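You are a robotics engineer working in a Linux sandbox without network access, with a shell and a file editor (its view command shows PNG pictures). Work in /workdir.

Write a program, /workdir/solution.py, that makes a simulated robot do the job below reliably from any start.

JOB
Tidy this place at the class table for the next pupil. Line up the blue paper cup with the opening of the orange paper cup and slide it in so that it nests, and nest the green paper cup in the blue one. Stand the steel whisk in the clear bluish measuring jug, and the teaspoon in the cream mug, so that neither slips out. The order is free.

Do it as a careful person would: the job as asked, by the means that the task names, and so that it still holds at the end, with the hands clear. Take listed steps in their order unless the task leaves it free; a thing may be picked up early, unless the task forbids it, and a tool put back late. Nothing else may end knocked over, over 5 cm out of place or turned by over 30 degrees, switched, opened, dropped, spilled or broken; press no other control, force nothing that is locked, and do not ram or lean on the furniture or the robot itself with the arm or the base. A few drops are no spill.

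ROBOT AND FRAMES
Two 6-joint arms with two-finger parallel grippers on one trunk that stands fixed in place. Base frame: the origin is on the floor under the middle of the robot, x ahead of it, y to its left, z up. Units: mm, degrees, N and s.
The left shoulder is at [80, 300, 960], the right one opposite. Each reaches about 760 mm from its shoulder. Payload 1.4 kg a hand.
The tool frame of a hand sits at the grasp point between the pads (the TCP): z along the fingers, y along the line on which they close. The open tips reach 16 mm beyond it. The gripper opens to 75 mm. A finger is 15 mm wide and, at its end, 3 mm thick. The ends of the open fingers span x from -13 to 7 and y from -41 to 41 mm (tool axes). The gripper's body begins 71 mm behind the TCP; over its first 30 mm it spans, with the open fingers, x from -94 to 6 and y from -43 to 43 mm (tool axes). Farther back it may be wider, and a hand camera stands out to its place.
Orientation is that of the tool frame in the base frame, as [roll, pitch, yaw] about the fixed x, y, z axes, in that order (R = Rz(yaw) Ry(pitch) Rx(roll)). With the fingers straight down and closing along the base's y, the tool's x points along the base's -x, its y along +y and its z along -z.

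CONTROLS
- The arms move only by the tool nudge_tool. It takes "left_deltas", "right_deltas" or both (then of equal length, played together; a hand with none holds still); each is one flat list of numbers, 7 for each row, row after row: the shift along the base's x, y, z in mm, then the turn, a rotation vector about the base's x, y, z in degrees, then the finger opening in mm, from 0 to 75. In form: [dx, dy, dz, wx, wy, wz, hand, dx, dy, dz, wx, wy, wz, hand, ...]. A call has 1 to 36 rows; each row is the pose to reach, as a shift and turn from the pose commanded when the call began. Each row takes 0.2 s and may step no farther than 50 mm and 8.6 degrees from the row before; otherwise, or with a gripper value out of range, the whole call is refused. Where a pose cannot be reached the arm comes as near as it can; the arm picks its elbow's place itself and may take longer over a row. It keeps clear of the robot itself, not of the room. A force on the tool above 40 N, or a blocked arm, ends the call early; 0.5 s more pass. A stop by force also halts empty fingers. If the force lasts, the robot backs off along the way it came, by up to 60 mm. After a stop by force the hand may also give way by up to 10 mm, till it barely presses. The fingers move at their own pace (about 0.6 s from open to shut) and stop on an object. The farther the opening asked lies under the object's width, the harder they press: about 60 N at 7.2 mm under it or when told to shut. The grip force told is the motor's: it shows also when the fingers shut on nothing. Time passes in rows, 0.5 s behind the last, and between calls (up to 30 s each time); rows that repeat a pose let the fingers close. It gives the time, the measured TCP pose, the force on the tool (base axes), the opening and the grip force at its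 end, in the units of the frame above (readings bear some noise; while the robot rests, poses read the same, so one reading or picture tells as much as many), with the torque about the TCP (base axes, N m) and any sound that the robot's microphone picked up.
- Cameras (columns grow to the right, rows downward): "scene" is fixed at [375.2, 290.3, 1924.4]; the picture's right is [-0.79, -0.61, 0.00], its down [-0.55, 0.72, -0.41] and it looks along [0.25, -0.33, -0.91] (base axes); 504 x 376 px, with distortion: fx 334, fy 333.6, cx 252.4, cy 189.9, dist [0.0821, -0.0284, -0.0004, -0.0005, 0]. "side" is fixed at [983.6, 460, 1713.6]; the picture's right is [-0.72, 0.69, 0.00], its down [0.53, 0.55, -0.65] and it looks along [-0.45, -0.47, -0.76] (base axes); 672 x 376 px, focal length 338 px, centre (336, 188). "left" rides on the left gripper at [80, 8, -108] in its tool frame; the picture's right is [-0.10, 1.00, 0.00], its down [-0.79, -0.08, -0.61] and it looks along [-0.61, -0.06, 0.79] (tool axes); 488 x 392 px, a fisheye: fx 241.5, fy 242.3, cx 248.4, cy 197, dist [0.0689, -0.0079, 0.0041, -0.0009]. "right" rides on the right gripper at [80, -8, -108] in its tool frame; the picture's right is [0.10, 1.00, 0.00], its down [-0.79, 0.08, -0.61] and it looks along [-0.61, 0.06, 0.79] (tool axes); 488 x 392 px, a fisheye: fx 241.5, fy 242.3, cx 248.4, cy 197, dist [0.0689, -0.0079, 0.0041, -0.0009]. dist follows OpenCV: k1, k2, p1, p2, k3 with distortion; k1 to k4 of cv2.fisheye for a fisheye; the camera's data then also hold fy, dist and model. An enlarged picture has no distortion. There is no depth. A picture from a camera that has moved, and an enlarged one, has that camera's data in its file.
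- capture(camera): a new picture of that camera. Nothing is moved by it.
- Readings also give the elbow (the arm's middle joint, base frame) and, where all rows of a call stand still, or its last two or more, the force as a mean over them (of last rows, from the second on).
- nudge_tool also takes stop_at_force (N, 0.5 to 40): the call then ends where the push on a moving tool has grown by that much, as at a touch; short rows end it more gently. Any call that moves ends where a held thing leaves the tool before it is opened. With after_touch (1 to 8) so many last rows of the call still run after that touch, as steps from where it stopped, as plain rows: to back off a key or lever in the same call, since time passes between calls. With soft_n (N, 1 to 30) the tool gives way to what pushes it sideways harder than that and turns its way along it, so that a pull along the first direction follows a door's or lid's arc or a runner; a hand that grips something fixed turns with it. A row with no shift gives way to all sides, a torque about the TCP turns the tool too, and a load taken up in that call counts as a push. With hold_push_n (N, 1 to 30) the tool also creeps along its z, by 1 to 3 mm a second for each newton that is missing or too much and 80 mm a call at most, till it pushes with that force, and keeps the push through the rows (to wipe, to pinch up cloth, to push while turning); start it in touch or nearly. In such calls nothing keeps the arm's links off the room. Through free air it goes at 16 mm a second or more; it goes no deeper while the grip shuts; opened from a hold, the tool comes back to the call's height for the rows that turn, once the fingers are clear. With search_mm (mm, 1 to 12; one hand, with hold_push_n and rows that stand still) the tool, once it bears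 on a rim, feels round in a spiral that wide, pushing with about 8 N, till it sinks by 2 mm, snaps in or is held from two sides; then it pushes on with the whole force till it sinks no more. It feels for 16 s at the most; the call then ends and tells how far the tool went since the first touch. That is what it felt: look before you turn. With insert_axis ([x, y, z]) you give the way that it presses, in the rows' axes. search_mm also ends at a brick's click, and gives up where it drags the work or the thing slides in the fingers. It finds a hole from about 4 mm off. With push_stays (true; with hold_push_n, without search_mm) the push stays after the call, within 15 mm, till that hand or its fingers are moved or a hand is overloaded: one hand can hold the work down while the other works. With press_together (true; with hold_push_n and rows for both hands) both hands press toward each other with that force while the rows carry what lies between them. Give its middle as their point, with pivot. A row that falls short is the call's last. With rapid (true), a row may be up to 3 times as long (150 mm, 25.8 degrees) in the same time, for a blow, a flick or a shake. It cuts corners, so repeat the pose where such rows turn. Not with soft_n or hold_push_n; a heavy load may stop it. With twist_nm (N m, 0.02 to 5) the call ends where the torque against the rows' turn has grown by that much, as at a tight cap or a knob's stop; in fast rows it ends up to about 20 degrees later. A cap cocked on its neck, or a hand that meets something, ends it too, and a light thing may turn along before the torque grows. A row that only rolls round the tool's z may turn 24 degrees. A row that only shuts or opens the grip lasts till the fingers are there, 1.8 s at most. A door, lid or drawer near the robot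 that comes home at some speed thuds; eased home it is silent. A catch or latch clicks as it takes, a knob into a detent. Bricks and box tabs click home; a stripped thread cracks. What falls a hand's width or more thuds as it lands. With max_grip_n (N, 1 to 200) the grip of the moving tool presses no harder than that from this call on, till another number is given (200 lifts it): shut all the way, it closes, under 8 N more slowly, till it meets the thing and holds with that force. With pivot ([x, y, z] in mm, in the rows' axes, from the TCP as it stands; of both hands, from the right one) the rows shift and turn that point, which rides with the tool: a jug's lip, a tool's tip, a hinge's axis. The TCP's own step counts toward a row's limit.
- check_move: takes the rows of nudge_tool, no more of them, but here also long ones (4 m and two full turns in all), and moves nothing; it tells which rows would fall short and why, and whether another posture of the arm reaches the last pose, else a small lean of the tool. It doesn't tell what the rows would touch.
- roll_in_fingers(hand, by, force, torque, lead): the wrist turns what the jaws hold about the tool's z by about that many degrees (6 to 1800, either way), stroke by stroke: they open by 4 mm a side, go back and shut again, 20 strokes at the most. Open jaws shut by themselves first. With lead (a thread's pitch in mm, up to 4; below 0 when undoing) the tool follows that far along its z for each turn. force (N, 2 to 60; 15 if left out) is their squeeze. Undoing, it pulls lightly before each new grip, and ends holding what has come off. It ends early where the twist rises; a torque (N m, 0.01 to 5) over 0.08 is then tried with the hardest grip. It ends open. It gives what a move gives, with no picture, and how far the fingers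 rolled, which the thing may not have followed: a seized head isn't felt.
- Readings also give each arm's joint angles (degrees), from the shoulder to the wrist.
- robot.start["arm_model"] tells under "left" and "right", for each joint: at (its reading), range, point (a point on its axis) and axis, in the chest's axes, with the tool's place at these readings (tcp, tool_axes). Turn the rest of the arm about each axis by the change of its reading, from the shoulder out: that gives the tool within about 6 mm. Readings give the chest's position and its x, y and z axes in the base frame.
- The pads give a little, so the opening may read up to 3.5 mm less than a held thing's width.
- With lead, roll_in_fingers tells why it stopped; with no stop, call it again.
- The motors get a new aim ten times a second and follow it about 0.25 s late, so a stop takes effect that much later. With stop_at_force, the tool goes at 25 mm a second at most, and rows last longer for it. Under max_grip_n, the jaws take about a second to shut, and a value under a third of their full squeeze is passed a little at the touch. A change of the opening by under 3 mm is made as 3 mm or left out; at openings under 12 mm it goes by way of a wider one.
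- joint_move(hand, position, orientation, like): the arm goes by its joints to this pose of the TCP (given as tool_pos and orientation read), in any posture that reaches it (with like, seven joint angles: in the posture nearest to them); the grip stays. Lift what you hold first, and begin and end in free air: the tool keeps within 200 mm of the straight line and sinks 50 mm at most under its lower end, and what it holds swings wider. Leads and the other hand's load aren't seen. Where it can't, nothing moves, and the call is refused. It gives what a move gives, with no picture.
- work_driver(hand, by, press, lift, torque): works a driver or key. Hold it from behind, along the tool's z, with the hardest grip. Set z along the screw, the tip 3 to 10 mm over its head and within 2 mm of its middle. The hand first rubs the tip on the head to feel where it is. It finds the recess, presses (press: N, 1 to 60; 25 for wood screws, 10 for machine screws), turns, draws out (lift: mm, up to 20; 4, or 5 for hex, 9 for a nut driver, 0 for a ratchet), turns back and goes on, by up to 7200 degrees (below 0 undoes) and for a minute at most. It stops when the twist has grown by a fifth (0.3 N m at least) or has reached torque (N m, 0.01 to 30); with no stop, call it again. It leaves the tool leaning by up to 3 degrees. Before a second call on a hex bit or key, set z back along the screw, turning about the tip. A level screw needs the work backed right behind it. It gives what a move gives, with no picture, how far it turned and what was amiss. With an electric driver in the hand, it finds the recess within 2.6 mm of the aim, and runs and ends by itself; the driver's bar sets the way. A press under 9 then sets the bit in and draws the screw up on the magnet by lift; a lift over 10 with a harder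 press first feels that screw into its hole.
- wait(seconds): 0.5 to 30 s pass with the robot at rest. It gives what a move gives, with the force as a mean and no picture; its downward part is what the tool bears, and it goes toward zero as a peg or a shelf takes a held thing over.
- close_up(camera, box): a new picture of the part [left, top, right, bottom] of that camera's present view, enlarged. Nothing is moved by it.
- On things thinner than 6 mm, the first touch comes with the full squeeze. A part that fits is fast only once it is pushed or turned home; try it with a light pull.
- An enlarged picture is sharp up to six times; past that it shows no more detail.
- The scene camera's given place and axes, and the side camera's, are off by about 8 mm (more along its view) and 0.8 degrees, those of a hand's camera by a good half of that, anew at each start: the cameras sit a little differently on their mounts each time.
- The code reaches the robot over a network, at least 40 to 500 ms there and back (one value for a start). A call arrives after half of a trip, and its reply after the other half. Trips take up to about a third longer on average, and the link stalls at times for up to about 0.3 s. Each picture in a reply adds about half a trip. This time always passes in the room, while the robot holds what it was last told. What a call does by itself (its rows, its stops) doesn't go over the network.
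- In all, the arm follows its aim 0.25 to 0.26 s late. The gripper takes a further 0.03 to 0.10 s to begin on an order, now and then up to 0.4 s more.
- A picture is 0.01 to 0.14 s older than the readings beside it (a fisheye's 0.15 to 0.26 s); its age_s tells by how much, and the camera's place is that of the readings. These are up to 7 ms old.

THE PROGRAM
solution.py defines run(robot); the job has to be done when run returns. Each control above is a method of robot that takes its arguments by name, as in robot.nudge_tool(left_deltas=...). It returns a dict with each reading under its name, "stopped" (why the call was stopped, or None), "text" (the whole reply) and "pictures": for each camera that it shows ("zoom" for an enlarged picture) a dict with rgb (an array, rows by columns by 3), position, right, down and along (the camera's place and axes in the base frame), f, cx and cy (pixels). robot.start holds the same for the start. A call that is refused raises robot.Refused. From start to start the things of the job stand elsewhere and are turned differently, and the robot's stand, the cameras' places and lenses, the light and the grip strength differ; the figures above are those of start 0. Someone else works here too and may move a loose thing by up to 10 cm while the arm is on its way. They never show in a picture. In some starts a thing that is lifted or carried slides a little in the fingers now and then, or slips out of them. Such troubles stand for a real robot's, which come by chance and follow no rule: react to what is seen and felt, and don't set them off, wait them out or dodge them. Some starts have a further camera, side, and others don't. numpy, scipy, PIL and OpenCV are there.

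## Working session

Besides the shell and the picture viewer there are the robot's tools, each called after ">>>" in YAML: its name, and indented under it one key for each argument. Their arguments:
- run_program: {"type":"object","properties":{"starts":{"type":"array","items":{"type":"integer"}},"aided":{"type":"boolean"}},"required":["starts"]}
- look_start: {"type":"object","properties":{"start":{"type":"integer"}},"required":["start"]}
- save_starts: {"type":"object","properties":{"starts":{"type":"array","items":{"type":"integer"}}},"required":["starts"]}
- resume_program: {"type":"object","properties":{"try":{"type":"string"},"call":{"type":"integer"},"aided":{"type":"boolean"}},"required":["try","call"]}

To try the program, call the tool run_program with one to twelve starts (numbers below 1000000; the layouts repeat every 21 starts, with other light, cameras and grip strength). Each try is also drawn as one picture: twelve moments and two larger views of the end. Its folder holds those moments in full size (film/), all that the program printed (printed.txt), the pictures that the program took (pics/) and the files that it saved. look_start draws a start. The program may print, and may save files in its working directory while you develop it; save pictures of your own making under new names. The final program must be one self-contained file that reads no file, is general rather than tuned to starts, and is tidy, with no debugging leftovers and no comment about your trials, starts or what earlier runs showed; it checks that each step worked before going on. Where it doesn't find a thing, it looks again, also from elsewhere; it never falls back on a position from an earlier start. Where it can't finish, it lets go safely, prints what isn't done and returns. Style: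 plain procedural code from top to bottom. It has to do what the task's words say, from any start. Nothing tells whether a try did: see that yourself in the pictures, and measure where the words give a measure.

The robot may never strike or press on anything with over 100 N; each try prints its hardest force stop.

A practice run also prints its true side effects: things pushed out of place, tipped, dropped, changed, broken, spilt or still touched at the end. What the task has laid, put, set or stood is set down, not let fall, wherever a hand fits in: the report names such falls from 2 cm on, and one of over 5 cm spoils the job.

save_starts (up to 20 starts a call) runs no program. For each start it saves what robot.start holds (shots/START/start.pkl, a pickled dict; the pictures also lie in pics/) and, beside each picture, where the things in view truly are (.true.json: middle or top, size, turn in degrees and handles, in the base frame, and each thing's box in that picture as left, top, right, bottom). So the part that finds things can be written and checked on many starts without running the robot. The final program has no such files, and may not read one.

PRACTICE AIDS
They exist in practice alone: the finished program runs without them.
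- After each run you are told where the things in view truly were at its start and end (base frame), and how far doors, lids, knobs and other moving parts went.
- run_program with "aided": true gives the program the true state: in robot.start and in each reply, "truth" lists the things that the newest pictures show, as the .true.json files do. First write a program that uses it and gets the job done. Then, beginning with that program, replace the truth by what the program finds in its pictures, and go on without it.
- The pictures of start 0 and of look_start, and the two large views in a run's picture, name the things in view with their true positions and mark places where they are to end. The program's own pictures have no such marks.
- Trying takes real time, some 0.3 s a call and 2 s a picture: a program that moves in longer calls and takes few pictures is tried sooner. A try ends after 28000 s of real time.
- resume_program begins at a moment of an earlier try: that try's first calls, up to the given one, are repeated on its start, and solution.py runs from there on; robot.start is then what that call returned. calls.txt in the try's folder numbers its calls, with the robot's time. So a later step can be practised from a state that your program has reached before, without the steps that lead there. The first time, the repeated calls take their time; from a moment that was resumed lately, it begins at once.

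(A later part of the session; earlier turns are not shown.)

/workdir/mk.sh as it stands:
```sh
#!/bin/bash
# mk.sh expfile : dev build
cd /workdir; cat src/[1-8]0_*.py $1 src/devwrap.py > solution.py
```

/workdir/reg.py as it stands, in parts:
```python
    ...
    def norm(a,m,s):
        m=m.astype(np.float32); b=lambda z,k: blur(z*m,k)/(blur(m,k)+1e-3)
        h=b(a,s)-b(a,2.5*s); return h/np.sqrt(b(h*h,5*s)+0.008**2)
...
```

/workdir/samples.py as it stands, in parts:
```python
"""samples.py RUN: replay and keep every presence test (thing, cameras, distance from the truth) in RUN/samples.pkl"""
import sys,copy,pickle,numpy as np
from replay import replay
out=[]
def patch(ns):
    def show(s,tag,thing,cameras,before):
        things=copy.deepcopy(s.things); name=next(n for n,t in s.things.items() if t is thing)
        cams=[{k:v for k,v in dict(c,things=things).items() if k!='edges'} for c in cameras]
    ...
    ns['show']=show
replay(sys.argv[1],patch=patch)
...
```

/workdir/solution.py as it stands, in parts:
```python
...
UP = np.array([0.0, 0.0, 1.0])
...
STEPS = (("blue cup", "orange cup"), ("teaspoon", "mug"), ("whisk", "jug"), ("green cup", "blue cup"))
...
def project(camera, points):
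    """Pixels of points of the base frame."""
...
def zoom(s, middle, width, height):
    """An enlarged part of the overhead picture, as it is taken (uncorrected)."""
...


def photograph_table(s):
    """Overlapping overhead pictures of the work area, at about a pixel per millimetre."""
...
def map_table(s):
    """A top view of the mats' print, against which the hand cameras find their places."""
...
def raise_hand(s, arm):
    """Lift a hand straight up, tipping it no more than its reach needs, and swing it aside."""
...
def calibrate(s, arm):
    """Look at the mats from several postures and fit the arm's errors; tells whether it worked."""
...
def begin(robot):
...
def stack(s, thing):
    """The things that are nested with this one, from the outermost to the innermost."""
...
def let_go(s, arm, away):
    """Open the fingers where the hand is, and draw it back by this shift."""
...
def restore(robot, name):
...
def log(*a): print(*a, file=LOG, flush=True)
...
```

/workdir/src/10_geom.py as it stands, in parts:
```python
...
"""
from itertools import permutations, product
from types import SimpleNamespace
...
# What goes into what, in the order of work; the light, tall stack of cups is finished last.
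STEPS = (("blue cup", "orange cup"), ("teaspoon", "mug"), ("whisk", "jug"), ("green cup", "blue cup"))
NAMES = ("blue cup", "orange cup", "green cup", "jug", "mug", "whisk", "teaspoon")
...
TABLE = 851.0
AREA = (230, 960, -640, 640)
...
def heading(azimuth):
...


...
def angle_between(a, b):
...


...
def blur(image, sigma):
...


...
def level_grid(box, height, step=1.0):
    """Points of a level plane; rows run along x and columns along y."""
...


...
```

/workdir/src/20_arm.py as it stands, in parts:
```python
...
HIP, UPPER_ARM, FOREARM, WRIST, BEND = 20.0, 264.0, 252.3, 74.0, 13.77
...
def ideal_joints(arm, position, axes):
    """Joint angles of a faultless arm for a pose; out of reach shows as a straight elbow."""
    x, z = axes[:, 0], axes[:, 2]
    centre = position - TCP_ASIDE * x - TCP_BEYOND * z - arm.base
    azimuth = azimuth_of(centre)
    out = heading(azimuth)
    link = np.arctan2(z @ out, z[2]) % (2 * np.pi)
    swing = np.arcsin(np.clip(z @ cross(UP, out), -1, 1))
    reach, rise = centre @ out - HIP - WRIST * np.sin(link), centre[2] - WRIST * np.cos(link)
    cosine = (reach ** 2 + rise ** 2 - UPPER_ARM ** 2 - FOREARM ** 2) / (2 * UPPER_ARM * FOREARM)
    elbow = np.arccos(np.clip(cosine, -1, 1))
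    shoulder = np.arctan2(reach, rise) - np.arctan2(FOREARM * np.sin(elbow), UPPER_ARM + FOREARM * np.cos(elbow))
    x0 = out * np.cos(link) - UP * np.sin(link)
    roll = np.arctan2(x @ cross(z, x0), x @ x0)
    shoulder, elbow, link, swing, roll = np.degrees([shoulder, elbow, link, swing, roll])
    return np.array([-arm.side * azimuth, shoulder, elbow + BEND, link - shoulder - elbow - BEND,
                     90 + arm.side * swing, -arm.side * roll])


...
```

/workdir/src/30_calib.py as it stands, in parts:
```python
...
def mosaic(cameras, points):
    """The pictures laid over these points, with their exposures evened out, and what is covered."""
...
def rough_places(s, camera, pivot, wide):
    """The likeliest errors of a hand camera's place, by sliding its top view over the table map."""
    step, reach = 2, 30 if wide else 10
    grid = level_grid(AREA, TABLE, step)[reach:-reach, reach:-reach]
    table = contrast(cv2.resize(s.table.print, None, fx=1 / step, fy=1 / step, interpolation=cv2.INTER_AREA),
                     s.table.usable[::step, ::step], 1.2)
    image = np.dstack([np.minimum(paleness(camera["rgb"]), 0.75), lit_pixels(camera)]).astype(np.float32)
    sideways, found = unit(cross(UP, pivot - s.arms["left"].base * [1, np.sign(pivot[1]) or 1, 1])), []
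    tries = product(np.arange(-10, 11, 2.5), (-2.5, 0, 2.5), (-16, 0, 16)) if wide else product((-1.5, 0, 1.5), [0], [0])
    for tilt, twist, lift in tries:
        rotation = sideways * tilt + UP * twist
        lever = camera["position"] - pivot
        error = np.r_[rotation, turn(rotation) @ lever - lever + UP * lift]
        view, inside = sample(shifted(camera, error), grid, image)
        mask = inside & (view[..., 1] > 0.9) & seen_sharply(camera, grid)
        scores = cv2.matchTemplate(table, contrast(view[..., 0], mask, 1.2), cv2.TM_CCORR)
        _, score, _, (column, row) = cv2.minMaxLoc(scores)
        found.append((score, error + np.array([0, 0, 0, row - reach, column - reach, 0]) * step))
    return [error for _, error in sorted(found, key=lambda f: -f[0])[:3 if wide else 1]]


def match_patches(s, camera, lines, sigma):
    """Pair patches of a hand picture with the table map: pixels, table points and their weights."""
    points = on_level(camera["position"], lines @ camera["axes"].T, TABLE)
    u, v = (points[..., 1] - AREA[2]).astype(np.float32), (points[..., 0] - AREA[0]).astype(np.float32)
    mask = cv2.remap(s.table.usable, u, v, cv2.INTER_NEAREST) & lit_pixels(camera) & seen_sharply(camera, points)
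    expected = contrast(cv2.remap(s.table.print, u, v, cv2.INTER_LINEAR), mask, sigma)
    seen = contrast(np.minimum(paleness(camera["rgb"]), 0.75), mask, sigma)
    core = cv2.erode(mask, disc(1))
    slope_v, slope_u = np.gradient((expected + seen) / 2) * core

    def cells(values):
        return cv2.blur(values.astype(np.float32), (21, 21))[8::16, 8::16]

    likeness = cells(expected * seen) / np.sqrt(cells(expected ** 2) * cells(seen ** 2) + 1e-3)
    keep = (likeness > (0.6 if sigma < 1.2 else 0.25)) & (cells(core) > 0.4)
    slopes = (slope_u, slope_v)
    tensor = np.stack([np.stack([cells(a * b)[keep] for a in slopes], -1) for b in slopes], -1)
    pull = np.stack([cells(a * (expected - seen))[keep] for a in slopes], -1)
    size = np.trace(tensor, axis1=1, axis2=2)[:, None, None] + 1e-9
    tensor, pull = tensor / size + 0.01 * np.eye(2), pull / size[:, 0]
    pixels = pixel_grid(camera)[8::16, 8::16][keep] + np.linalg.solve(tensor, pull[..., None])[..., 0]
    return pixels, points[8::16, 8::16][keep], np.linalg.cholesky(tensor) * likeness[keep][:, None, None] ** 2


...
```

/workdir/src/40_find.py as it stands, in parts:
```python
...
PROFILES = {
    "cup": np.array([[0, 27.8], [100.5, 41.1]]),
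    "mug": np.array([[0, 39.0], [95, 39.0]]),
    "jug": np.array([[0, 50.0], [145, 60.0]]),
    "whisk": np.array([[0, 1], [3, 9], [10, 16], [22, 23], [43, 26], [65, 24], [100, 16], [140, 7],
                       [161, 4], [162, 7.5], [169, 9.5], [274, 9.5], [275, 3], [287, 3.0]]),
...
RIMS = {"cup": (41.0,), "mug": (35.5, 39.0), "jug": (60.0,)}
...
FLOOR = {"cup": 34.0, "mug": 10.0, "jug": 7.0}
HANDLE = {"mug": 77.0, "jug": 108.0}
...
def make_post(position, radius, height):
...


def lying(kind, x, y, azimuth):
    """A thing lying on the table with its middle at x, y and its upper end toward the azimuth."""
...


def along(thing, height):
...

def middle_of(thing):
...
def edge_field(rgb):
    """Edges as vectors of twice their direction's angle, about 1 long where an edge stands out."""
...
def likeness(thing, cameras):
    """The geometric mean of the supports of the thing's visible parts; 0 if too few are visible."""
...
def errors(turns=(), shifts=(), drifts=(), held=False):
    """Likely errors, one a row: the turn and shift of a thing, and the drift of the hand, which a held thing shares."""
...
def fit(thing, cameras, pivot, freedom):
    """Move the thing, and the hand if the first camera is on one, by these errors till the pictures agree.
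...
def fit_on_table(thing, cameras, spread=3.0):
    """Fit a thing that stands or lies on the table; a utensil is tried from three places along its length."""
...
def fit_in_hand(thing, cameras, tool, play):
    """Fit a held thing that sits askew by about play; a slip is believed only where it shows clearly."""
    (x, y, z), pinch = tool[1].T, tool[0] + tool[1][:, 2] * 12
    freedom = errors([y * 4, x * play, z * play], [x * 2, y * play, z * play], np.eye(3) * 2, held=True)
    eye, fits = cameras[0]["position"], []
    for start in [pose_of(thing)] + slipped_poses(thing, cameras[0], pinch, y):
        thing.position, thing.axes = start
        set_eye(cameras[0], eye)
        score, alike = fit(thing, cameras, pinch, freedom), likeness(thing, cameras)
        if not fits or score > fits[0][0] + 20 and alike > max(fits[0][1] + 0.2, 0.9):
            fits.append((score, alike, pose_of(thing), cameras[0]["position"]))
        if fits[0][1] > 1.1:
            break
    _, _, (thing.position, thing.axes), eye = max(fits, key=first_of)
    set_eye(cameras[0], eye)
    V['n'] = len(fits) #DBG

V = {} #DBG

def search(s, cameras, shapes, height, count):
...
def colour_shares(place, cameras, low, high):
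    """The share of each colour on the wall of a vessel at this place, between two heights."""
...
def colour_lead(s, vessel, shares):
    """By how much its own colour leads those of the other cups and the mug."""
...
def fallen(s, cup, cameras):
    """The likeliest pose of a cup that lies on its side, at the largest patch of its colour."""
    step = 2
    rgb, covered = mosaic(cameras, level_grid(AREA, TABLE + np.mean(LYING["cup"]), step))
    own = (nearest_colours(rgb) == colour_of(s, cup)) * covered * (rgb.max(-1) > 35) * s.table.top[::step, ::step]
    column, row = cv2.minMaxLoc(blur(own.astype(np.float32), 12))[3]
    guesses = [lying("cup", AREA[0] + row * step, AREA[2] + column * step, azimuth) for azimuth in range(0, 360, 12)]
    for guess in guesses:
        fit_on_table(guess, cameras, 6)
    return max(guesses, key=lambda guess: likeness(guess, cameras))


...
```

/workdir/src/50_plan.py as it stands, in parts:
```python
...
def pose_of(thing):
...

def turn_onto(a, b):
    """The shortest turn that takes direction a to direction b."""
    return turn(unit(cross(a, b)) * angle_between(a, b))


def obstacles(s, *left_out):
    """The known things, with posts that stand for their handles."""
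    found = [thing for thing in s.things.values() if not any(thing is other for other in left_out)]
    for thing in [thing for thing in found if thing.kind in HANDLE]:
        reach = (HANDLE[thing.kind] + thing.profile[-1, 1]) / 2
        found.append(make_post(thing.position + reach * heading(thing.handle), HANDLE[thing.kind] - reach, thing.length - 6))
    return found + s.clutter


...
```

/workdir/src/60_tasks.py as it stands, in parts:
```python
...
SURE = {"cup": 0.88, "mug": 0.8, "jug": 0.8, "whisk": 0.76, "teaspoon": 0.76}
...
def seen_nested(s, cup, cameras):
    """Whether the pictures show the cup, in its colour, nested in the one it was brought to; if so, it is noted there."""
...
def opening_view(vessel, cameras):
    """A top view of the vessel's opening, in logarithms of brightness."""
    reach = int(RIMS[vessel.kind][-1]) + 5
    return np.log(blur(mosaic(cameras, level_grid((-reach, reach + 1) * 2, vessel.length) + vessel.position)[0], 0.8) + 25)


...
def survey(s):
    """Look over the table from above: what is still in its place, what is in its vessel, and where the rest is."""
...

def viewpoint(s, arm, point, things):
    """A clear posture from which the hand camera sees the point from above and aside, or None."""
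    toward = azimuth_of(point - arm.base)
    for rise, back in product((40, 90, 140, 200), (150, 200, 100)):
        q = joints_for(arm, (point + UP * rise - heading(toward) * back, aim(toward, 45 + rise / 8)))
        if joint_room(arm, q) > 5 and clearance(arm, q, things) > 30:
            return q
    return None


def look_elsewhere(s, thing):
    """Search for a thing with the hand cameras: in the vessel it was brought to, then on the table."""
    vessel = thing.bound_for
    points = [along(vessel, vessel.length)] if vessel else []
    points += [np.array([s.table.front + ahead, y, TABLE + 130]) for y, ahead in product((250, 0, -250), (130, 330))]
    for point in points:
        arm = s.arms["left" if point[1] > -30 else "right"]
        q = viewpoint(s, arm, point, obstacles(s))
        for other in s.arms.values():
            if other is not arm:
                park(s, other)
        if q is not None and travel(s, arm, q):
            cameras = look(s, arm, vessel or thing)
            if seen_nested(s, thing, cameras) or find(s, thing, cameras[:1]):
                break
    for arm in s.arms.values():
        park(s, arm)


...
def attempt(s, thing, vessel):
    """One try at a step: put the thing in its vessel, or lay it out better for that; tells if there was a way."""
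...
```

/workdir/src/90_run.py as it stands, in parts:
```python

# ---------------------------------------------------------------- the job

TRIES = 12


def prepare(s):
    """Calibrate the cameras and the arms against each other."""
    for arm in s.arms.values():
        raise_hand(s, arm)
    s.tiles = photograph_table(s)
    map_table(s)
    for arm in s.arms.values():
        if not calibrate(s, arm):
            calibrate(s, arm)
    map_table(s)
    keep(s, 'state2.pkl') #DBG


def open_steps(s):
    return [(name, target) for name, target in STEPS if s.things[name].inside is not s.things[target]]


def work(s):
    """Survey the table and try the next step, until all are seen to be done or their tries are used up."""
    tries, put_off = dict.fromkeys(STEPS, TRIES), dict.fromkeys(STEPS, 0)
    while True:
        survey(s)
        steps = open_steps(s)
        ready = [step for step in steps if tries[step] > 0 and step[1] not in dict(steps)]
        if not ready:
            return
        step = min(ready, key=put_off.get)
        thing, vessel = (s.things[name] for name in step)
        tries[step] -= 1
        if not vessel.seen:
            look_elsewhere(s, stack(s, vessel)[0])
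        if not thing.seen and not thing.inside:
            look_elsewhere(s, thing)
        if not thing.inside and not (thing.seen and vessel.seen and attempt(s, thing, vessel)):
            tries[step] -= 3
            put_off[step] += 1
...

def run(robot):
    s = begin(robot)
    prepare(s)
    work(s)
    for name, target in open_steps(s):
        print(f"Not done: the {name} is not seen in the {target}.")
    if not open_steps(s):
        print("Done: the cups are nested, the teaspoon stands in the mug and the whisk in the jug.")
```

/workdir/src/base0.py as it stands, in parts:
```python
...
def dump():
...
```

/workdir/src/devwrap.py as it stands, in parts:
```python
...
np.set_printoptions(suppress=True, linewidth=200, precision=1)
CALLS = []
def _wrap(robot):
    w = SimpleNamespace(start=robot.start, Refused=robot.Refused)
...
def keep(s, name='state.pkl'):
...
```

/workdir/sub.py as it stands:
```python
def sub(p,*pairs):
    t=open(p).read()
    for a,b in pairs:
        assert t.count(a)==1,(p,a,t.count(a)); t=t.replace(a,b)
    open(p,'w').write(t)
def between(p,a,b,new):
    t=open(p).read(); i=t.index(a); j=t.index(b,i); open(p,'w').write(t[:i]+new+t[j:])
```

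```bash
cd /workdir; export OMP_NUM_THREADS=1; cat > walk2.py <<'E'
import pickle,numpy as np,sys
run=sys.argv[1]; C=pickle.load(open(f'runs/{run}/calls.pkl','rb')); tm=0; last=None
T=C[0][2]['truth']; cups=[t for t in T if t['name']=='paper cup']; o=np.array(min(cups,key=lambda t:t['centre'][2])['centre'] if len(sys.argv)>4 else cups[1]['centre'])
for i,(n,kw,r) in enumerate(C):
    tm=r.get('time_s',tm)
    c=sorted([t for t in r.get('truth') or [] if t['name']=='paper cup' and np.hypot(*(t['centre']-o)[:2])<70],key=lambda t:t['centre'][2])
    if len(c)==3 and int(sys.argv[2])<=i<=int(sys.argv[3]):
        key=str([(np.array(t['centre'][:2]-o[:2]).astype(int).tolist(),int(t['centre'][2]),int(t['yaw']),t['tilt']) for t in c])
        if key!=last: print(i,n[:5],f'{tm:.1f}',key)
        last=key
E
python walk2.py 024_start16 262 300; python walk2.py 020_start19 100 300 | head -40
```

```text
262 nudge 444.6 [([-1, 0], 902, 176, 0), ([-1, 0], 936, 5, 0), ([-5, 5], 1052, -63, 5)]
263 nudge 445.9 [([-1, 0], 902, 176, 0), ([-1, 0], 936, 5, 0), ([-5, 4], 1052, -63, 6)]
264 nudge 449.2 [([-1, 0], 902, 176, 0), ([-1, 0], 936, 5, 0), ([-1, 0], 980, -64, 0)]
268 nudge 453.8 [([-1, 0], 902, 176, 0), ([-1, 0], 936, 5, 0), ([-1, 0], 979, -64, 0)]
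269 nudge 455.5 [([-4, -1], 902, 176, 0), ([-4, -1], 936, 5, 0), ([-4, -1], 970, -63, 0)]
270 nudge 457.5 [([-10, -3], 902, 177, 0), ([-10, -3], 936, 6, 0), ([-10, -3], 969, -62, 0)]
271 wait 458.9 [([-13, -4], 902, 177, 0), ([-13, -4], 936, 7, 0), ([-13, -4], 969, -62, 0)]
272 captu 458.9 [([-14, -5], 902, 178, 0), ([-14, -5], 936, 7, 0), ([-14, -5], 969, -62, 0)]
273 close 458.9 [([-16, -5], 902, 178, 0), ([-16, -5], 936, 7, 0), ([-16, -5], 970, -62, 0)]
274 nudge 464.9 [([-27, -7], 901, 178, 0), ([-27, -7], 935, 7, 0), ([-27, -7], 969, -62, 0)]
117 nudge 180.1 [([0, 0], 901, 102, 0), ([0, 0], 935, 73, 0), ([1, 1], 1050, -82, 2)]
118 wait 181.3 [([0, 0], 901, 102, 0), ([0, 0], 935, 73, 0), ([0, 1], 1050, -82, 2)]
121 nudge 183.6 [([0, 0], 901, 102, 0), ([0, 0], 935, 73, 0), ([0, 1], 1088, -82, 3)]
132 nudge 195.5 [([0, 0], 901, 102, 0), ([0, 0], 935, 73, 0), ([-2, 1], 1088, -83, 2)]
133 nudge 196.8 [([0, 0], 901, 102, 0), ([0, 0], 935, 73, 0), ([-2, 1], 1051, -83, 2)]
169 nudge 247.1 [([0, 0], 901, 102, 0), ([0, 0], 935, 73, 0), ([0, 0], 1049, -96, 2)]
173 nudge 250.6 [([0, 0], 901, 102, 0), ([0, 0], 935, 73, 0), ([-1, 0], 1086, -96, 2)]
184 nudge 262.3 [([0, 0], 901, 102, 0), ([0, 0], 935, 73, 0), ([1, -2], 1089, -97, 1)]
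185 nudge 263.6 [([0, 0], 901, 102, 0), ([0, 0], 935, 73, 0), ([1, 0], 1052, -97, 1)]
224 nudge 318.4 [([0, 0], 901, 102, 0), ([0, 0], 935, 73, 0), ([1, 1], 1051, -90, 1)]
228 nudge 321.9 [([0, 0], 901, 102, 0), ([0, 0], 935, 73, 0), ([0, 1], 1089, -90, 1)]
239 nudge 333.3 [([0, 0], 901, 102, 0), ([0, 0], 935, 73, 0), ([-53, 25], 1091, -92, 1)]
240 nudge 334.8 [([0, 0], 901, 102, 0), ([0, 0], 935, 73, 0), ([0, -1], 1048, -91, 1)]
274 nudge 379.2 [([0, 0], 902, 102, 0), ([0, 0], 936, 73, 0), ([1, -4], 1051, -119, 2)]
278 nudge 382.2 [([0, 0], 902, 102, 0), ([0, 0], 936, 73, 0), ([2, -1], 1050, -117, 2)]
279 nudge 383.2 [([0, 0], 902, 102, 0), ([0, 0], 936, 73, 0), ([4, 0], 1052, -117, 1)]
280 nudge 385.9 [([1, -1], 902, 102, 1), ([2, -1], 936, 73, 1), ([3, 0], 974, -117, 2)]
284 nudge 389.2 [([1, -1], 902, 103, 1), ([1, 0], 936, 73, 1), ([2, 0], 973, -117, 2)]
285 nudge 390.7 [([0, -1], 900, 102, 0), ([0, -1], 934, 73, 0), ([0, -1], 968, -116, 0)]
```

```bash
cd /workdir; export OMP_NUM_THREADS=1; cat > stateat.py <<'E'
"""stateat.py RUN CALL...: replay and keep the state as it is when the call after CALL is made"""
import sys,pickle,types,os,inspect
run=sys.argv[1]; want=[int(a) for a in sys.argv[2:]]
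C=pickle.load(open(f'/workdir/runs/{run}/calls.pkl','rb')); i=[0]
def make(name):
    def f(**kw):
        if i[0] in want:
            s=next(fr.frame.f_locals['s'] for fr in inspect.stack() if 's' in fr.frame.f_locals and hasattr(fr.frame.f_locals['s'],'arms'))
            r=s.robot; s.robot=None; pickle.dump(s,open(f'/workdir/runs/{run}/at{i[0]}.pkl','wb')); s.robot=r
            if i[0]==max(want): os._exit(0)
        i[0]+=1; assert C[i[0]][0]==name,(i[0],name); return C[i[0]][2]
    return f
robot=types.SimpleNamespace(start=C[0][2],Refused=RuntimeError,**{n:make(n) for n in ('nudge_tool','capture','close_up','wait','check_move','joint_move')})
ns={}; file=f'/workdir/runs/{run}/solution.py'; exec(compile(open(file).read(),file,'exec'),ns)
os.makedirs(f'/workdir/v/replay{run}',exist_ok=True); os.chdir(f'/workdir/v/replay{run}'); ns['_run'](ns['_wrap'](robot))
E
time python stateat.py 024_start16 267 273; ls runs/024_start16/*.pkl; python - <<'E'
src=open('/workdir/src/90_run.py').read()
head=src[:src.index('def run(robot):')]
open('/workdir/src/exp11.py','w').write(head+'''def watch(s, n, dt=2):
    for _ in range(n):
        s.reading = s.robot.wait(seconds=dt)
        c = sorted([t for t in s.reading['truth'] if t['name'] == 'paper cup'], key=lambda t: t['centre'][2])
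        log(s.reading['time_s'], [(*[int(v) for v in t['centre']], int(t['yaw']), t['tilt']) for t in c])


def run(robot):
    s = restore(robot, '/workdir/runs/024_start16/at267.pkl')
    arm = s.arms['left']
    zoom(s, project(s.scene, s.things['orange cup'].position), 200, 150)
    let_go(s, arm, UP * 35)
    watch(s, 60)
''')
E
./mk.sh src/exp11.py
```

```text
runs/024_start16/at267.pkl
runs/024_start16/at273.pkl
runs/024_start16/calls.pkl
runs/024_start16/state2.pkl
real	1m18.949s
user	1m18.619s
sys	0m1.360s
```

>>> resume_program:
  try: "runs/024_start16"
  call: 267
  aided: true

```text
start 16: the program ran to its end; ended at 634 s after 65 calls; force stops 0; side effects: cup b tipped; picture: runs/029_start16/film.png
truly, at the start (base frame, mm): paper cup middle [385.0, 175.0, 901.0], turned 32.0 degrees; paper cup middle [602.0, 99.0, 902.0], turned 176.0 degrees; paper cup middle [690.0, 380.0, 902.0], turned -34.0 degrees; whisk middle [471.0, -265.0, 877.0], turned 72.0 degrees; measuring jug middle [654.0, -353.0, 924.0], turned -56.0 degrees; teaspoon middle [551.0, -35.0, 858.0], turned 171.0 degrees; mug middle [710.0, -29.0, 899.0], turned -40.0 degrees; baking mat middle [655.0, -155.0, 851.0], its own corners [[405.0, 185.0, 851.0], [405.0, -495.0, 851.0], [905.0, -495.0, 851.0], [905.0, 185.0, 851.0]], 100% lying open; lidded tub middle [660.0, 540.0, 884.0], turned -164.0 degrees; lidded tub lid middle [660.0, 540.0, 916.0], turned -164.0 degrees; baking mat middle [650.0, 553.0, 851.0], its own corners [[400.0, 898.0, 851.0], [400.0, 208.0, 851.0], [900.0, 208.0, 851.0], [900.0, 898.0, 851.0]], 100% lying open
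truly, at the end (base frame, mm): paper cup middle [344.0, 191.0, 883.0], turned 48.0 degrees; paper cup middle [601.0, 95.0, 902.0], turned 165.0 degrees; paper cup middle [601.0, 95.0, 935.0], turned -78.0 degrees; whisk middle [474.0, -266.0, 877.0], turned 72.0 degrees; measuring jug middle [654.0, -353.0, 924.0], turned -56.0 degrees; teaspoon middle [699.0, -39.0, 921.0], turned 90.0 degrees; mug middle [710.0, -28.0, 899.0], turned -39.0 degrees; baking mat middle [655.0, -155.0, 851.0], its own corners [[405.0, 183.0, 851.0], [406.0, -492.0, 851.0], [904.0, -495.0, 851.0], [905.0, 185.0, 851.0]], 100% lying open
```

View /workdir/runs/029_start16/film.png

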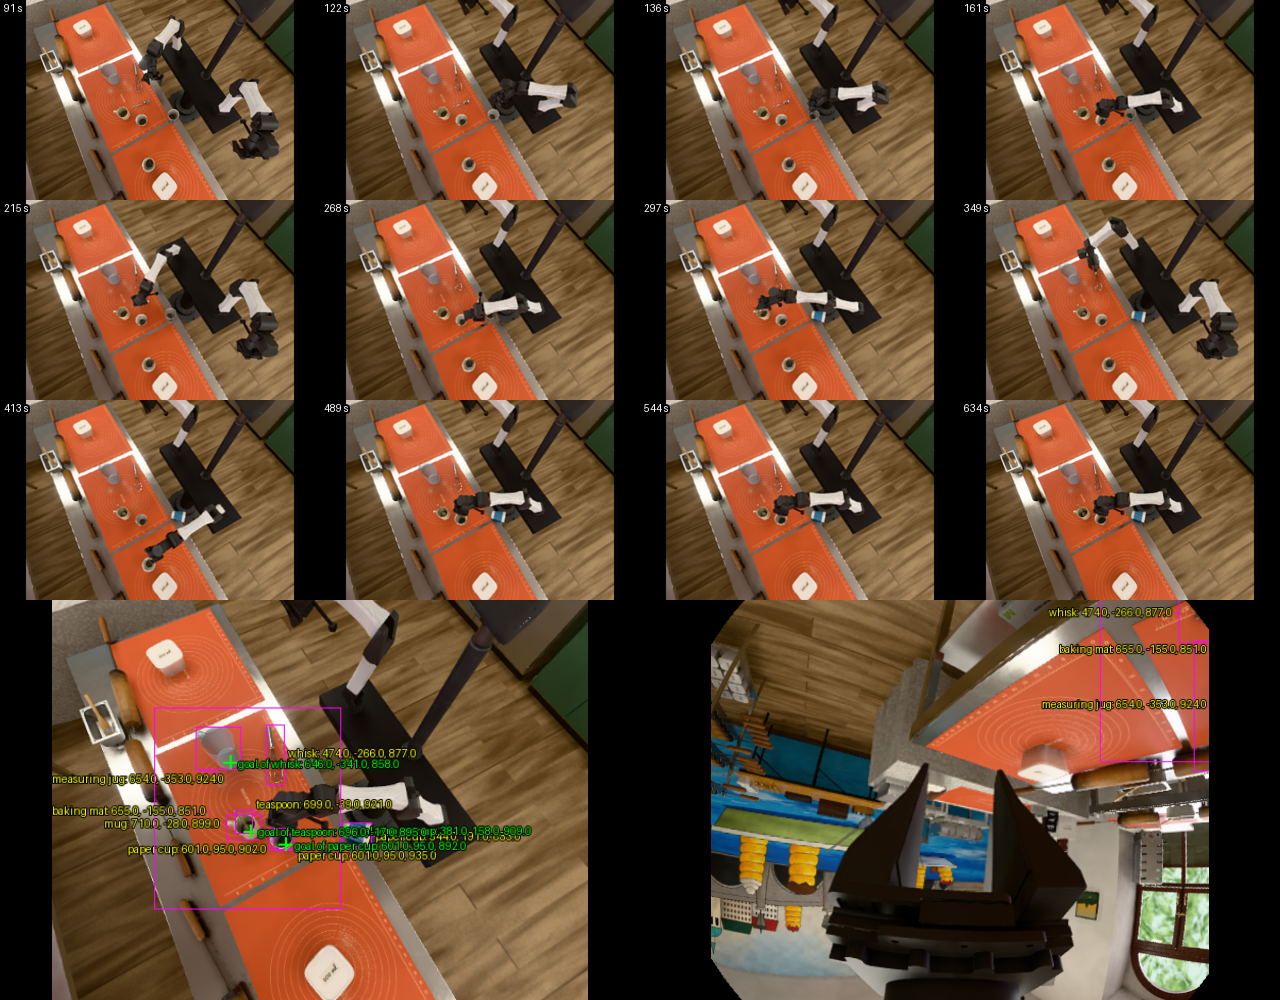

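```bash
cd /workdir; cat runs/029_start16/log.txt | sed -n '1,3p;58,62p'; diff <(cut -d' ' -f1,4- runs/029_start16/calls.txt | head -267) <(cut -d' ' -f1,4- runs/024_start16/calls.txt | head -267) | head; paste <(sed -n '60,100p;200,215p' runs/029_start16/calls.txt) <(sed -n '60,100p;200,215p' runs/024_start16/calls.txt) | cut -c1-120
```

```text
462.9 [(344, 191, 883, 48, 85), (601, 95, 902, 165, 0), (601, 95, 935, -78, 0)]
465.8 [(344, 191, 883, 48, 85), (601, 95, 902, 165, 0), (601, 95, 935, -78, 0)]
468.7 [(344, 191, 883, 48, 85), (601, 95, 902, 165, 0), (601, 95, 935, -78, 0)]
627.7 [(344, 191, 883, 48, 85), (601, 95, 902, 165, 0), (601, 95, 935, -78, 0)]
630.6 [(344, 191, 883, 48, 85), (601, 95, 902, 165, 0), (601, 95, 935, -78, 0)]
633.5 [(344, 191, 883, 48, 85), (601, 95, 902, 165, 0), (601, 95, 935, -78, 0)]
60 101.4 s close_up	60 101.4 s close_up
61 102.0 s close_up	61 102.0 s close_up
62 102.8 s close_up	62 102.8 s close_up
63 103.3 s close_up	63 103.3 s close_up
64 103.8 s close_up	64 103.8 s close_up
65 121.8 s nudge_tool	65 121.8 s nudge_tool
66 123.2 s wait	66 123.2 s wait
67 123.5 s capture	67 123.5 s capture
68 124.1 s close_up	68 124.1 s close_up
69 126.7 s nudge_tool	69 126.7 s nudge_tool
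70 128.3 s nudge_tool	70 128.3 s nudge_tool
71 129.6 s wait	71 129.6 s wait
72 130.0 s capture	72 130.0 s capture
73 130.7 s close_up	73 130.7 s close_up
74 132.9 s nudge_tool	74 132.9 s nudge_tool
75 136.4 s nudge_tool	75 136.4 s nudge_tool
76 138.9 s nudge_tool	76 138.7 s nudge_tool
77 140.3 s wait	77 140.0 s wait
78 140.6 s capture	78 140.4 s capture
79 141.2 s close_up	79 140.9 s close_up
80 143.7 s nudge_tool	80 143.5 s nudge_tool
81 146.6 s nudge_tool	81 146.4 s nudge_tool
82 148.0 s wait	82 147.8 s wait
83 148.5 s capture	83 148.3 s capture
84 149.1 s close_up	84 148.8 s close_up
85 150.8 s nudge_tool	85 150.6 s nudge_tool
86 152.1 s nudge_tool	86 151.9 s nudge_tool
87 155.0 s nudge_tool	87 154.7 s nudge_tool
88 156.4 s wait	88 156.2 s wait
89 156.9 s capture	89 156.6 s capture
90 157.4 s close_up	90 157.2 s close_up
91 159.6 s nudge_tool	91 159.4 s nudge_tool
92 161.3 s nudge_tool	92 161.1 s nudge_tool
93 163.2 s nudge_tool	93 163.0 s nudge_tool
94 164.6 s wait	94 164.4 s wait
95 165.0 s capture	95 164.8 s capture
96 165.6 s close_up	96 165.4 s close_up
97 170.6 s nudge_tool	97 170.2 s nudge_tool
98 172.1 s nudge_tool	98 171.7 s nudge_tool
99 172.4 s close_up	99 172.1 s close_up
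100 173.1 s close_up	100 172.7 s close_up
200 345.9 s capture	200 345.2 s capture
201 346.5 s close_up	201 345.8 s close_up
202 348.5 s nudge_tool	202 347.8 s nudge_tool
203 351.1 s nudge_tool	203 350.1 s nudge_tool
204 354.1 s nudge_tool	204 352.6 s nudge_tool
205 355.4 s wait	205 353.9 s wait
206 355.8 s capture	206 354.4 s capture
207 356.4 s close_up	207 354.9 s close_up
208 360.8 s nudge_tool	208 359.3 s nudge_tool
209 365.8 s nudge_tool	209 364.5 s nudge_tool
210 367.9 s nudge_tool	210 366.6 s nudge_tool
211 370.0 s nudge_tool	211 368.7 s nudge_tool
212 371.4 s wait	212 370.1 s wait
213 371.8 s capture	213 370.5 s capture
214 372.3 s close_up	214 371.1 s close_up
215 375.9 s nudge_tool	215 374.7 s nudge_tool
```

```bash
cd /workdir; export OMP_NUM_THREADS=1; cat > walk3.py <<'E'
import pickle,numpy as np,sys,glob,os
rows=[]
for d in sorted(glob.glob('runs/0*')):
    if not os.path.exists(d+'/calls.pkl') or int(d[5:8])<17: continue
    C=pickle.load(open(d+'/calls.pkl','rb')); T=C[0][2].get('truth')
    if not T or len(C)<150: continue
    cups=[t for t in T if t['name']=='paper cup']
    if len(cups)<3: continue
    o=np.array(cups[1]['centre']); last=None; r0=C[0][2]
    for i,(n,kw,r) in enumerate(C):
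        if 'time_s' in r and 'left_tool_pos' in r: r0=r
        else: continue
        c=sorted([t for t in r.get('truth') or [] if t['name']=='paper cup' and np.hypot(*(t['centre']-o)[:2])<40],key=lambda t:t['centre'][2])
        if c and c[0]['centre'][2]<915: o=np.array(c[0]['centre'])
        if len(c)==3 and c[2]['centre'][2]<979 and c[0]['centre'][2]<915:
            dist=min(np.linalg.norm(np.array(r[h+'_tool_pos'])-o) for h in ('left','right'))
            if last and r['time_s']>last[0]: rows.append((d[5:],r['time_s']-last[0],np.hypot(*(o-last[1])[:2]),min(dist,last[2]),max(dist,last[2]),n))
            last=(r['time_s'],o,dist)
for lo,hi in ((0,120),(120,160),(160,200),(200,250),(250,300),(300,400),(400,2000)):
    R=[r for r in rows if lo<=r[3]<hi]; print(lo,hi,'time',round(sum(r[1] for r in R)),'walked',round(sum(r[2] for r in R if r[2]>1.5)),[(r[0][1:],round(r[1]),round(r[2])) for r in R if r[2]>4][:7])
E
python walk3.py
```

```text
0 120 time 66 walked 44 [('17_start1', 2, 5), ('17_start1', 2, 5), ('17_start1', 2, 4), ('17_start1', 2, 5), ('17_start1', 1, 8), ('17_start1', 2, 9)]
120 160 time 204 walked 102 [('17_start5', 2, 4), ('20_start19', 2, 12), ('20_start19', 2, 5), ('20_start19', 2, 7), ('20_start19', 2, 6), ('20_start19', 2, 6), ('20_start9', 2, 4)]
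160 200 time 287 walked 114 [('20_start12', 2, 4), ('20_start19', 2, 6), ('20_start19', 3, 5), ('20_start19', 2, 5), ('20_start19', 2, 6), ('20_start19', 4, 10), ('20_start19', 2, 4)]
200 250 time 464 walked 47 [('17_start1', 2, 4), ('20_start12', 2, 4)]
250 300 time 242 walked 54 [('20_start12', 3, 8), ('20_start12', 24, 14), ('20_start4', 6, 5), ('20_start9', 2, 5), ('20_start9', 2, 5)]
300 400 time 423 walked 9 [('20_start9', 2, 4)]
400 2000 time 252 walked 8 []
```

```bash
cd /workdir; export OMP_NUM_THREADS=1; python - <<'E'
import pickle,glob
out=[]
for f in sorted(glob.glob('runs/0*/state2.pkl')):
    s=pickle.load(open(f,'rb')); out.append(''.join(str(sum(v.arm.hand==h for v in s.views)) for h in ('left','right'))+''.join('' if a.tips is not None else '!' for a in s.arms.values()))
print(out)
E
python - <<'E'
import sys; sys.path.insert(0,'/workdir')
from sub import *
between('/workdir/src/60_tasks.py','def seen_nested(','def opening_view(','''def seen_nested(s, cup, cameras):
    """Whether the pictures show the cup, in its colour, nested in the one it was brought to; if so, it is noted there."""
    vessel, last = cup.bound_for, pose_of(cup)
    if not (cup.kind == "cup" and vessel and vessel.seen):
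        return False
    cup.position, cup.axes = nested = along(vessel, FLOOR["cup"]), vessel.axes
    expected = middle_of(cup)
    fit(cup, cameras, expected, errors(np.eye(3)[:2] * 3, np.diag([8, 8, 4])))
    show(s, 'inside', cup, cameras, nested) #DBG
    shift, lead = middle_of(cup) - expected, colour_lead(s, cup, colour_shares(cup, cameras[:1], 69, 78))
    log(f'   colour {lead:.2f}') #DBG
    cup.seen = (np.hypot(*shift[:2]) < 30 and abs(shift[2]) < 14 and angle_between(cup.axes[:, 2], UP) < 12
                and likeness(cup, cameras) > SURE["cup"] and lead > 0.15)
    (cup.position, cup.axes), cup.inside = (nested, vessel) if cup.seen else (last, None)
    for member in stack(s, cup) if cup.seen else ():
        member.position = member.position + shift * [1, 1, 0]
    return cup.seen


''')
E
(python samples.py 024_start16; python samples.py 024_start23) & (python samples.py 024_start12;  python samples.py 024_start40); wait; ls runs/*/samples.pkl
```

```text
['66', '66', '66', '66', '66', '66', '66', '56', '65', '66', '66', '66', '66', '45', '66', '66', '66', '66', '66', '66', '66', '66', '66', '66', '66', '66']
Done: the cups are nested, the teaspoon stands in the mug and the whisk in the jug.
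65
Done: the cups are nested, the teaspoon stands in the mug and the whisk in the jug.
74
Done: the cups are nested, the teaspoon stands in the mug and the whisk in the jug.
55
Done: the cups are nested, the teaspoon stands in the mug and the whisk in the jug.
64
runs/017_start1/samples.pkl
runs/017_start5/samples.pkl
runs/020_start12/samples.pkl
runs/020_start19/samples.pkl
runs/020_start2/samples.pkl
runs/020_start4/samples.pkl
runs/020_start8/samples.pkl
runs/020_start9/samples.pkl
runs/021_start12/samples.pkl
runs/021_start16/samples.pkl
runs/021_start23/samples.pkl
runs/021_start24/samples.pkl
runs/021_start36/samples.pkl
runs/021_start40/samples.pkl
runs/024_start12/samples.pkl
runs/024_start16/samples.pkl
runs/024_start23/samples.pkl
runs/024_start40/samples.pkl
```

```bash
cd /workdir; export OMP_NUM_THREADS=1; cat > enest.py <<'E'
from elooks import *
log=show=lambda *a: None
res={}
for f in sorted(glob.glob('runs/02[14]*/samples.pkl')):
    for c,tag,n,cams,tr in pickle.load(open(f,'rb')):
        if tag!='inside': continue
        e=[float(v) for v in tr[2:tr.index(']')].split()]
        if np.hypot(*e[:2])>15 or abs(e[2])>8: continue
        edges=[edge_field(x['rgb']) for x in cams]
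        for r,az,neg in [(0,0,0)]+[(r,az,0) for r in (10,18,25) for az in (30,150,270)]+[(0,0,1)]*(n=='blue cup'):
            things=copy.deepcopy(cams[0]['things']); s=SimpleNamespace(things=things)
            for t in things.values(): t.profile=PROFILES[t.kind]; t.length=t.profile[-1,0]
            cs=[dict(x,things=things,edges=ed,arm=SimpleNamespace(drift=np.zeros(3))) if i==0 else dict(x,things=things,edges=ed) for i,(x,ed) in enumerate(zip(cams,edges))]
            cup=things[n]; v=cup.bound_for; d=(middle_of(cup)-middle_of(v))*[1,1,0]+heading(az)*r
            for m in stack(s,v): m.position=m.position+d
            if neg: cup.inside=v; cup.seen=True; v=cup; cup=things['green cup']; cup.bound_for=v; cup.seen=False
            res.setdefault((r,neg),[]).append(bool(seen_nested(s,cup,cs)))
for k,v in res.items(): print(k,sum(v),len(v))
E
python enest.py
```

```text
(0, 0) 21 21
(10, 0) 60 63
(18, 0) 57 63
(25, 0) 51 63
(0, 1) 0 9
```

```bash
cd /workdir; export OMP_NUM_THREADS=1; python - <<'E'
from sub import *
sub('src/60_tasks.py',('''    fit(cup, cameras, expected, errors(np.eye(3)[:2] * 3, np.diag([8, 8, 4])))
''','''    fit(cup, cameras, expected, errors(shifts=np.eye(3)[:2] * 10))
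    fit(cup, cameras, middle_of(cup), errors(np.eye(3)[:2] * 3, np.eye(3) * 4))
'''))
E
python enest.py
```

```text
(0, 0) 21 21
(10, 0) 59 63
(18, 0) 57 63
(25, 0) 51 63
(0, 1) 0 9
```

```bash
cd /workdir; export OMP_NUM_THREADS=1; sed -e 's/^log=show=.*/log=lambda *a: None\nlast={}\ndef show(s,tag,cup,cams,nested): last.update(sh=middle_of(cup)-nested[0]-UP*50,L=round(likeness(cup,cams),2),a=round(angle_between(cup.axes[:,2],UP)),lead=round(colour_lead(s, cup, colour_shares(cup, cams[:1], 69, 78)),2))/' -e 's/^            res.setdefault((r,neg),\[\]).append(bool(seen_nested(s,cup,cs)))/            ok=seen_nested(s,cup,cs); (ok or neg or r>18) or print(f[5:16],n,r,az,last)/' enest.py > enest2.py; python enest2.py
```

```text
021_start36 blue cup 10 30 {}
021_start36 blue cup 10 270 {}
021_start36 blue cup 18 30 {}
021_start36 blue cup 18 270 {}
021_start36 green cup 10 150 {}
021_start36 green cup 18 270 {}
021_start36 green cup 18 30 {}
021_start36 green cup 18 270 {}
021_start40 blue cup 10 30 {}
021_start40 blue cup 18 30 {}
```

```bash
cd /workdir; export OMP_NUM_THREADS=1; python - <<'E'
from sub import *
sub('src/60_tasks.py',('''    fit(cup, cameras, expected, errors(shifts=np.eye(3)[:2] * 10))
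    fit(cup, cameras, middle_of(cup), errors(np.eye(3)[:2] * 3, np.eye(3) * 4))
''','''    fit(cup, cameras, expected, errors(np.eye(3)[:2] * 3, np.diag([8, 8, 4])))
'''))
open('src/90_run.py','w').write('''

# ---------------------------------------------------------------- the job

TRIES = 12


def prepare(s):
    """Calibrate the cameras and the arms against each other; tells whether it worked."""
    for arm in s.arms.values():
        raise_hand(s, arm)
    s.tiles = photograph_table(s)
    map_table(s)
    calibrated = all(calibrate(s, arm) or calibrate(s, arm) for arm in s.arms.values())
    map_table(s)
    keep(s, 'state2.pkl') #DBG
    return calibrated


def open_steps(s):
    return [(name, target) for name, target in STEPS if s.things[name].inside is not s.things[target]]


def work(s):
    """Survey the table and try the next step, until all are seen to be done or their tries are used up."""
    tries, put_off = dict.fromkeys(STEPS, TRIES), dict.fromkeys(STEPS, 0)
    while True:
        survey(s)
        steps = open_steps(s)
        ready = [step for step in steps if tries[step] > 0 and step[1] not in dict(steps)]
        if not ready:
            return
        step = min(ready, key=put_off.get)
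        thing, vessel = (s.things[name] for name in step)
        tries[step] -= 1
        if not vessel.seen:
            look_elsewhere(s, stack(s, vessel)[0])
        if not thing.seen and not thing.inside:
            look_elsewhere(s, thing)
        if not thing.inside and not (thing.seen and vessel.seen and attempt(s, thing, vessel)):
            tries[step] -= 3
            put_off[step] += 1
        log('ROUND', step, tries[step], 'c', len(CALLS) - 1) #DBG


def run(robot):
    s = begin(robot)
    if prepare(s):
        work(s)
    else:
        print("The hand cameras could not be matched to the table, so nothing was touched.")
    undone = [step for step in STEPS if step in open_steps(s) or not s.things[step[0]].seen]
    for name, target in undone:
        print(f"Not done: the {name} is not seen in the {target}.")
    if not undone:
        print("Done: the cups are nested, the teaspoon stands in the mug and the whisk in the jug.")
''')
sub('src/40_find.py',('''    V['n'] = len(fits) #DBG

V = {} #DBG
''','''    V['n'] = len(fits) #DBG

'''))
sub('src/devwrap.py',('CALLS = []\n','CALLS = []; V = {}\n'))
E
cat > final.sh <<'E'
#!/bin/bash
cd /workdir; cat src/[1-9]0_*.py | grep -v '#DBG$' > solution.py
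E
chmod +x final.sh; ./final.sh; cat > lint.py <<'E'
import ast,re,builtins
src=open('/workdir/solution.py').read(); tree=ast.parse(src); L=src.split('\n')
print('lines',len(L),'longest',max(map(len,L)),'over120',sum(len(l)>120 for l in L))
top={}
for n in tree.body:
    if isinstance(n,ast.FunctionDef): top[n.name]=n
    elif isinstance(n,ast.Assign):
        for t in n.targets:
            for x in ast.walk(t):
                if isinstance(x,ast.Name): top[x.id]=n
    elif isinstance(n,(ast.Import,ast.ImportFrom)):
        for a in n.names: top[a.asname or a.name]=n
loads={x.id for x in ast.walk(tree) if isinstance(x,ast.Name) and isinstance(x.ctx,ast.Load)}
print('unused top',[k for k in top if k not in loads and k!='run'])
for n in tree.body:
    if isinstance(n,ast.FunctionDef):
        st={x.id for x in ast.walk(n) if isinstance(x,ast.Name) and isinstance(x.ctx,ast.Store)}|{a.arg for x in ast.walk(n) if isinstance(x,ast.arguments) for a in x.args+[x.vararg,x.kwarg] if a}|{x.name for x in ast.walk(n) if isinstance(x,(ast.FunctionDef,ast.ExceptHandler)) and x is not n and x.name}
        ld={x.id for x in ast.walk(n) if isinstance(x,ast.Name) and isinstance(x.ctx,ast.Load)}
        un=[v for v in st-ld if v!='_']; und=[v for v in ld-st if v not in top and not hasattr(builtins,v)]; sh=[v for v in st if v in top]
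        if un or und or sh: print(n.name,'unused',un,'undefined',und,'shadows',sh)
for m in re.finditer(r'\n{4,}|[^\n]\n{1,2}(?=def )',src): 
    ln=src[:m.end()].count('\n')+1
    if not L[ln-3].startswith('# ---'): print('blank lines at',ln)
E
python lint.py
```

```text
lines 1723 longest 134 over120 17
unused top ['permutations', 'turn_onto']
ideal_joints unused [] undefined [] shadows ['reach']
rough_places unused [] undefined [] shadows ['reach']
match_patches unused [] undefined [] shadows ['likeness']
fallen unused [] undefined [] shadows ['guesses']
obstacles unused [] undefined [] shadows ['reach']
opening_view unused [] undefined [] shadows ['reach']
viewpoint unused ['s'] undefined [] shadows []
look_at_load unused [] undefined ['play'] shadows []
```

```bash
cd /workdir; python - <<'E'
from sub import *
sub('src/10_geom.py',('from itertools import permutations, product','from itertools import product'))
between('src/50_plan.py','def turn_onto(','def obstacles(','')
sub('src/20_arm.py',('''    reach, rise = centre @ out - HIP - WRIST * np.sin(link), centre[2] - WRIST * np.cos(link)
    cosine = (reach ** 2 +''','''    ahead, rise = centre @ out - HIP - WRIST * np.sin(link), centre[2] - WRIST * np.cos(link)
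    cosine = (ahead ** 2 +'''),('np.arctan2(reach, rise)','np.arctan2(ahead, rise)'))
sub('src/30_calib.py',('''    step, reach = 2, 30 if wide else 10
    grid = level_grid(AREA, TABLE, step)[reach:-reach, reach:-reach]''','''    step, border = 2, 30 if wide else 10
    grid = level_grid(AREA, TABLE, step)[border:-border, border:-border]'''),('row - reach, column - reach','row - border, column - border'),
('''    likeness = cells(expected''','''    alike = cells(expected'''),('(likeness > (0.6','(alike > (0.6'),('likeness[keep]','alike[keep]'))
sub('src/40_find.py',('''    guesses = [lying("cup", AREA[0] + row * step, AREA[2] + column * step, azimuth) for azimuth in range(0, 360, 12)]
    for guess in guesses:
        fit_on_table(guess, cameras, 6)
    return max(guesses, key=''','''    options = [lying("cup", AREA[0] + row * step, AREA[2] + column * step, azimuth) for azimuth in range(0, 360, 12)]
    for guess in options:
        fit_on_table(guess, cameras, 6)
    return max(options, key='''))
sub('src/50_plan.py',('''        reach = (HANDLE[thing.kind] + thing.profile[-1, 1]) / 2
        found.append(make_post(thing.position + reach * heading(thing.handle), HANDLE[thing.kind] - reach, thing.length - 6))
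''','''        radius = (HANDLE[thing.kind] - thing.profile[-1, 1]) / 2
        position = thing.position + heading(thing.handle) * (HANDLE[thing.kind] - radius)
        found.append(make_post(position, radius, thing.length - 6))
'''))
sub('src/60_tasks.py',('''    reach = int(RIMS[vessel.kind][-1]) + 5
    return np.log(blur(mosaic(cameras, level_grid((-reach, reach + 1) * 2, vessel.length) + vessel.position)[0], 0.8) + 25)
''','''    radius = int(RIMS[vessel.kind][-1]) + 5
    rgb, _ = mosaic(cameras, level_grid((-radius, radius + 1) * 2, vessel.length) + vessel.position)
    return np.log(blur(rgb, 0.8) + 25)
'''),('def viewpoint(s, arm,','def viewpoint(arm,'),('viewpoint(s, arm, point, obs','viewpoint(arm, point, obs'))
E
./final.sh; python lint.py; grep -nE '^.{121,}$' src/[1-9]0_*.py | grep -v '#DBG$'
```

```text
lines 1720 longest 134 over120 15
unused top []
look_at_load unused [] undefined ['play'] shadows []
src/20_arm.py:154:        s.reading = s.robot.joint_move(hand=arm.hand, position=position.tolist(), like=list(s.reading[arm.hand + "_joint angles"]),
src/30_calib.py:99:    tries = product(np.arange(-10, 11, 2.5), (-2.5, 0, 2.5), (-16, 0, 16)) if wide else product((-1.5, 0, 1.5), [0], [0])
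src/30_calib.py:151:                lambda e, e0=error: np.r_[patch_misfit(shifted(camera, e), *patches).ravel(), (e - e0) / [3, 3, 3, 10, 10, 10]],
src/40_find.py:232:            found.append(raised(swung, slides[edge_support(camera, edges, points + slides[:, None], directions).sum(1).argmax()]))
src/40_find.py:371:    circles = [cv2.minEnclosingCircle(edge) for edge in cv2.findContours(blobs, cv2.RETR_EXTERNAL, cv2.CHAIN_APPROX_NONE)[0]]
src/50_plan.py:11:FINGER_BALLS = np.array([[x, r, z, r] for z, r in ((14, 2), (8, 2.5), (0, 3.5), (-9, 4.5), (-20, 6), (-34, 9), (-54, 13))
src/50_plan.py:167:                     np.linspace(above + UP * (lean + extra) / 2, floor + UP * (11 + 1.6 * lean) - heading(back) * lean / 3, 4),
src/50_plan.py:172:    slants = [(rest * share, aside * share) for share in (1, 2 / 3, 1 / 3)] + [(rest * 2 / 3, 0), (rest / 3, -aside / 2), (0, -aside)]
src/50_plan.py:174:             [(place, leaning(toward, lean)) for place in np.linspace(above, floor + UP * height - heading(toward) * back, 4)])
src/50_plan.py:241:            effort = np.hypot(x - middle[0], y - middle[1]) / 300 + np.linalg.norm(turn_of(there.axes @ thing.axes.T)) / 300
src/50_plan.py:256:            second = grasp_plan(first.arm, there, first.opening, [compose(change, pose) for pose in first.poses], others)
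src/50_plan.py:272:        if clearance(arm, q, things) < min([margin] + [gap + 0.2 * np.linalg.norm(position - end) for end, gap in ends]):
src/50_plan.py:283:        tipped = (joints_for(arm, (position + UP * rise - out * back, turn(cross(out, UP) * tip) @ axes)) for tip in range(0, 80, 6))
src/60_tasks.py:58:    """Whether the pictures show the cup, in its colour, nested in the one it was brought to; if so, it is noted there."""
src/60_tasks.py:355:        thing.position, thing.axes = along(vessel, FLOOR[vessel.kind]) - heading(toward) * aside, leaning(toward, lean + 7)
```

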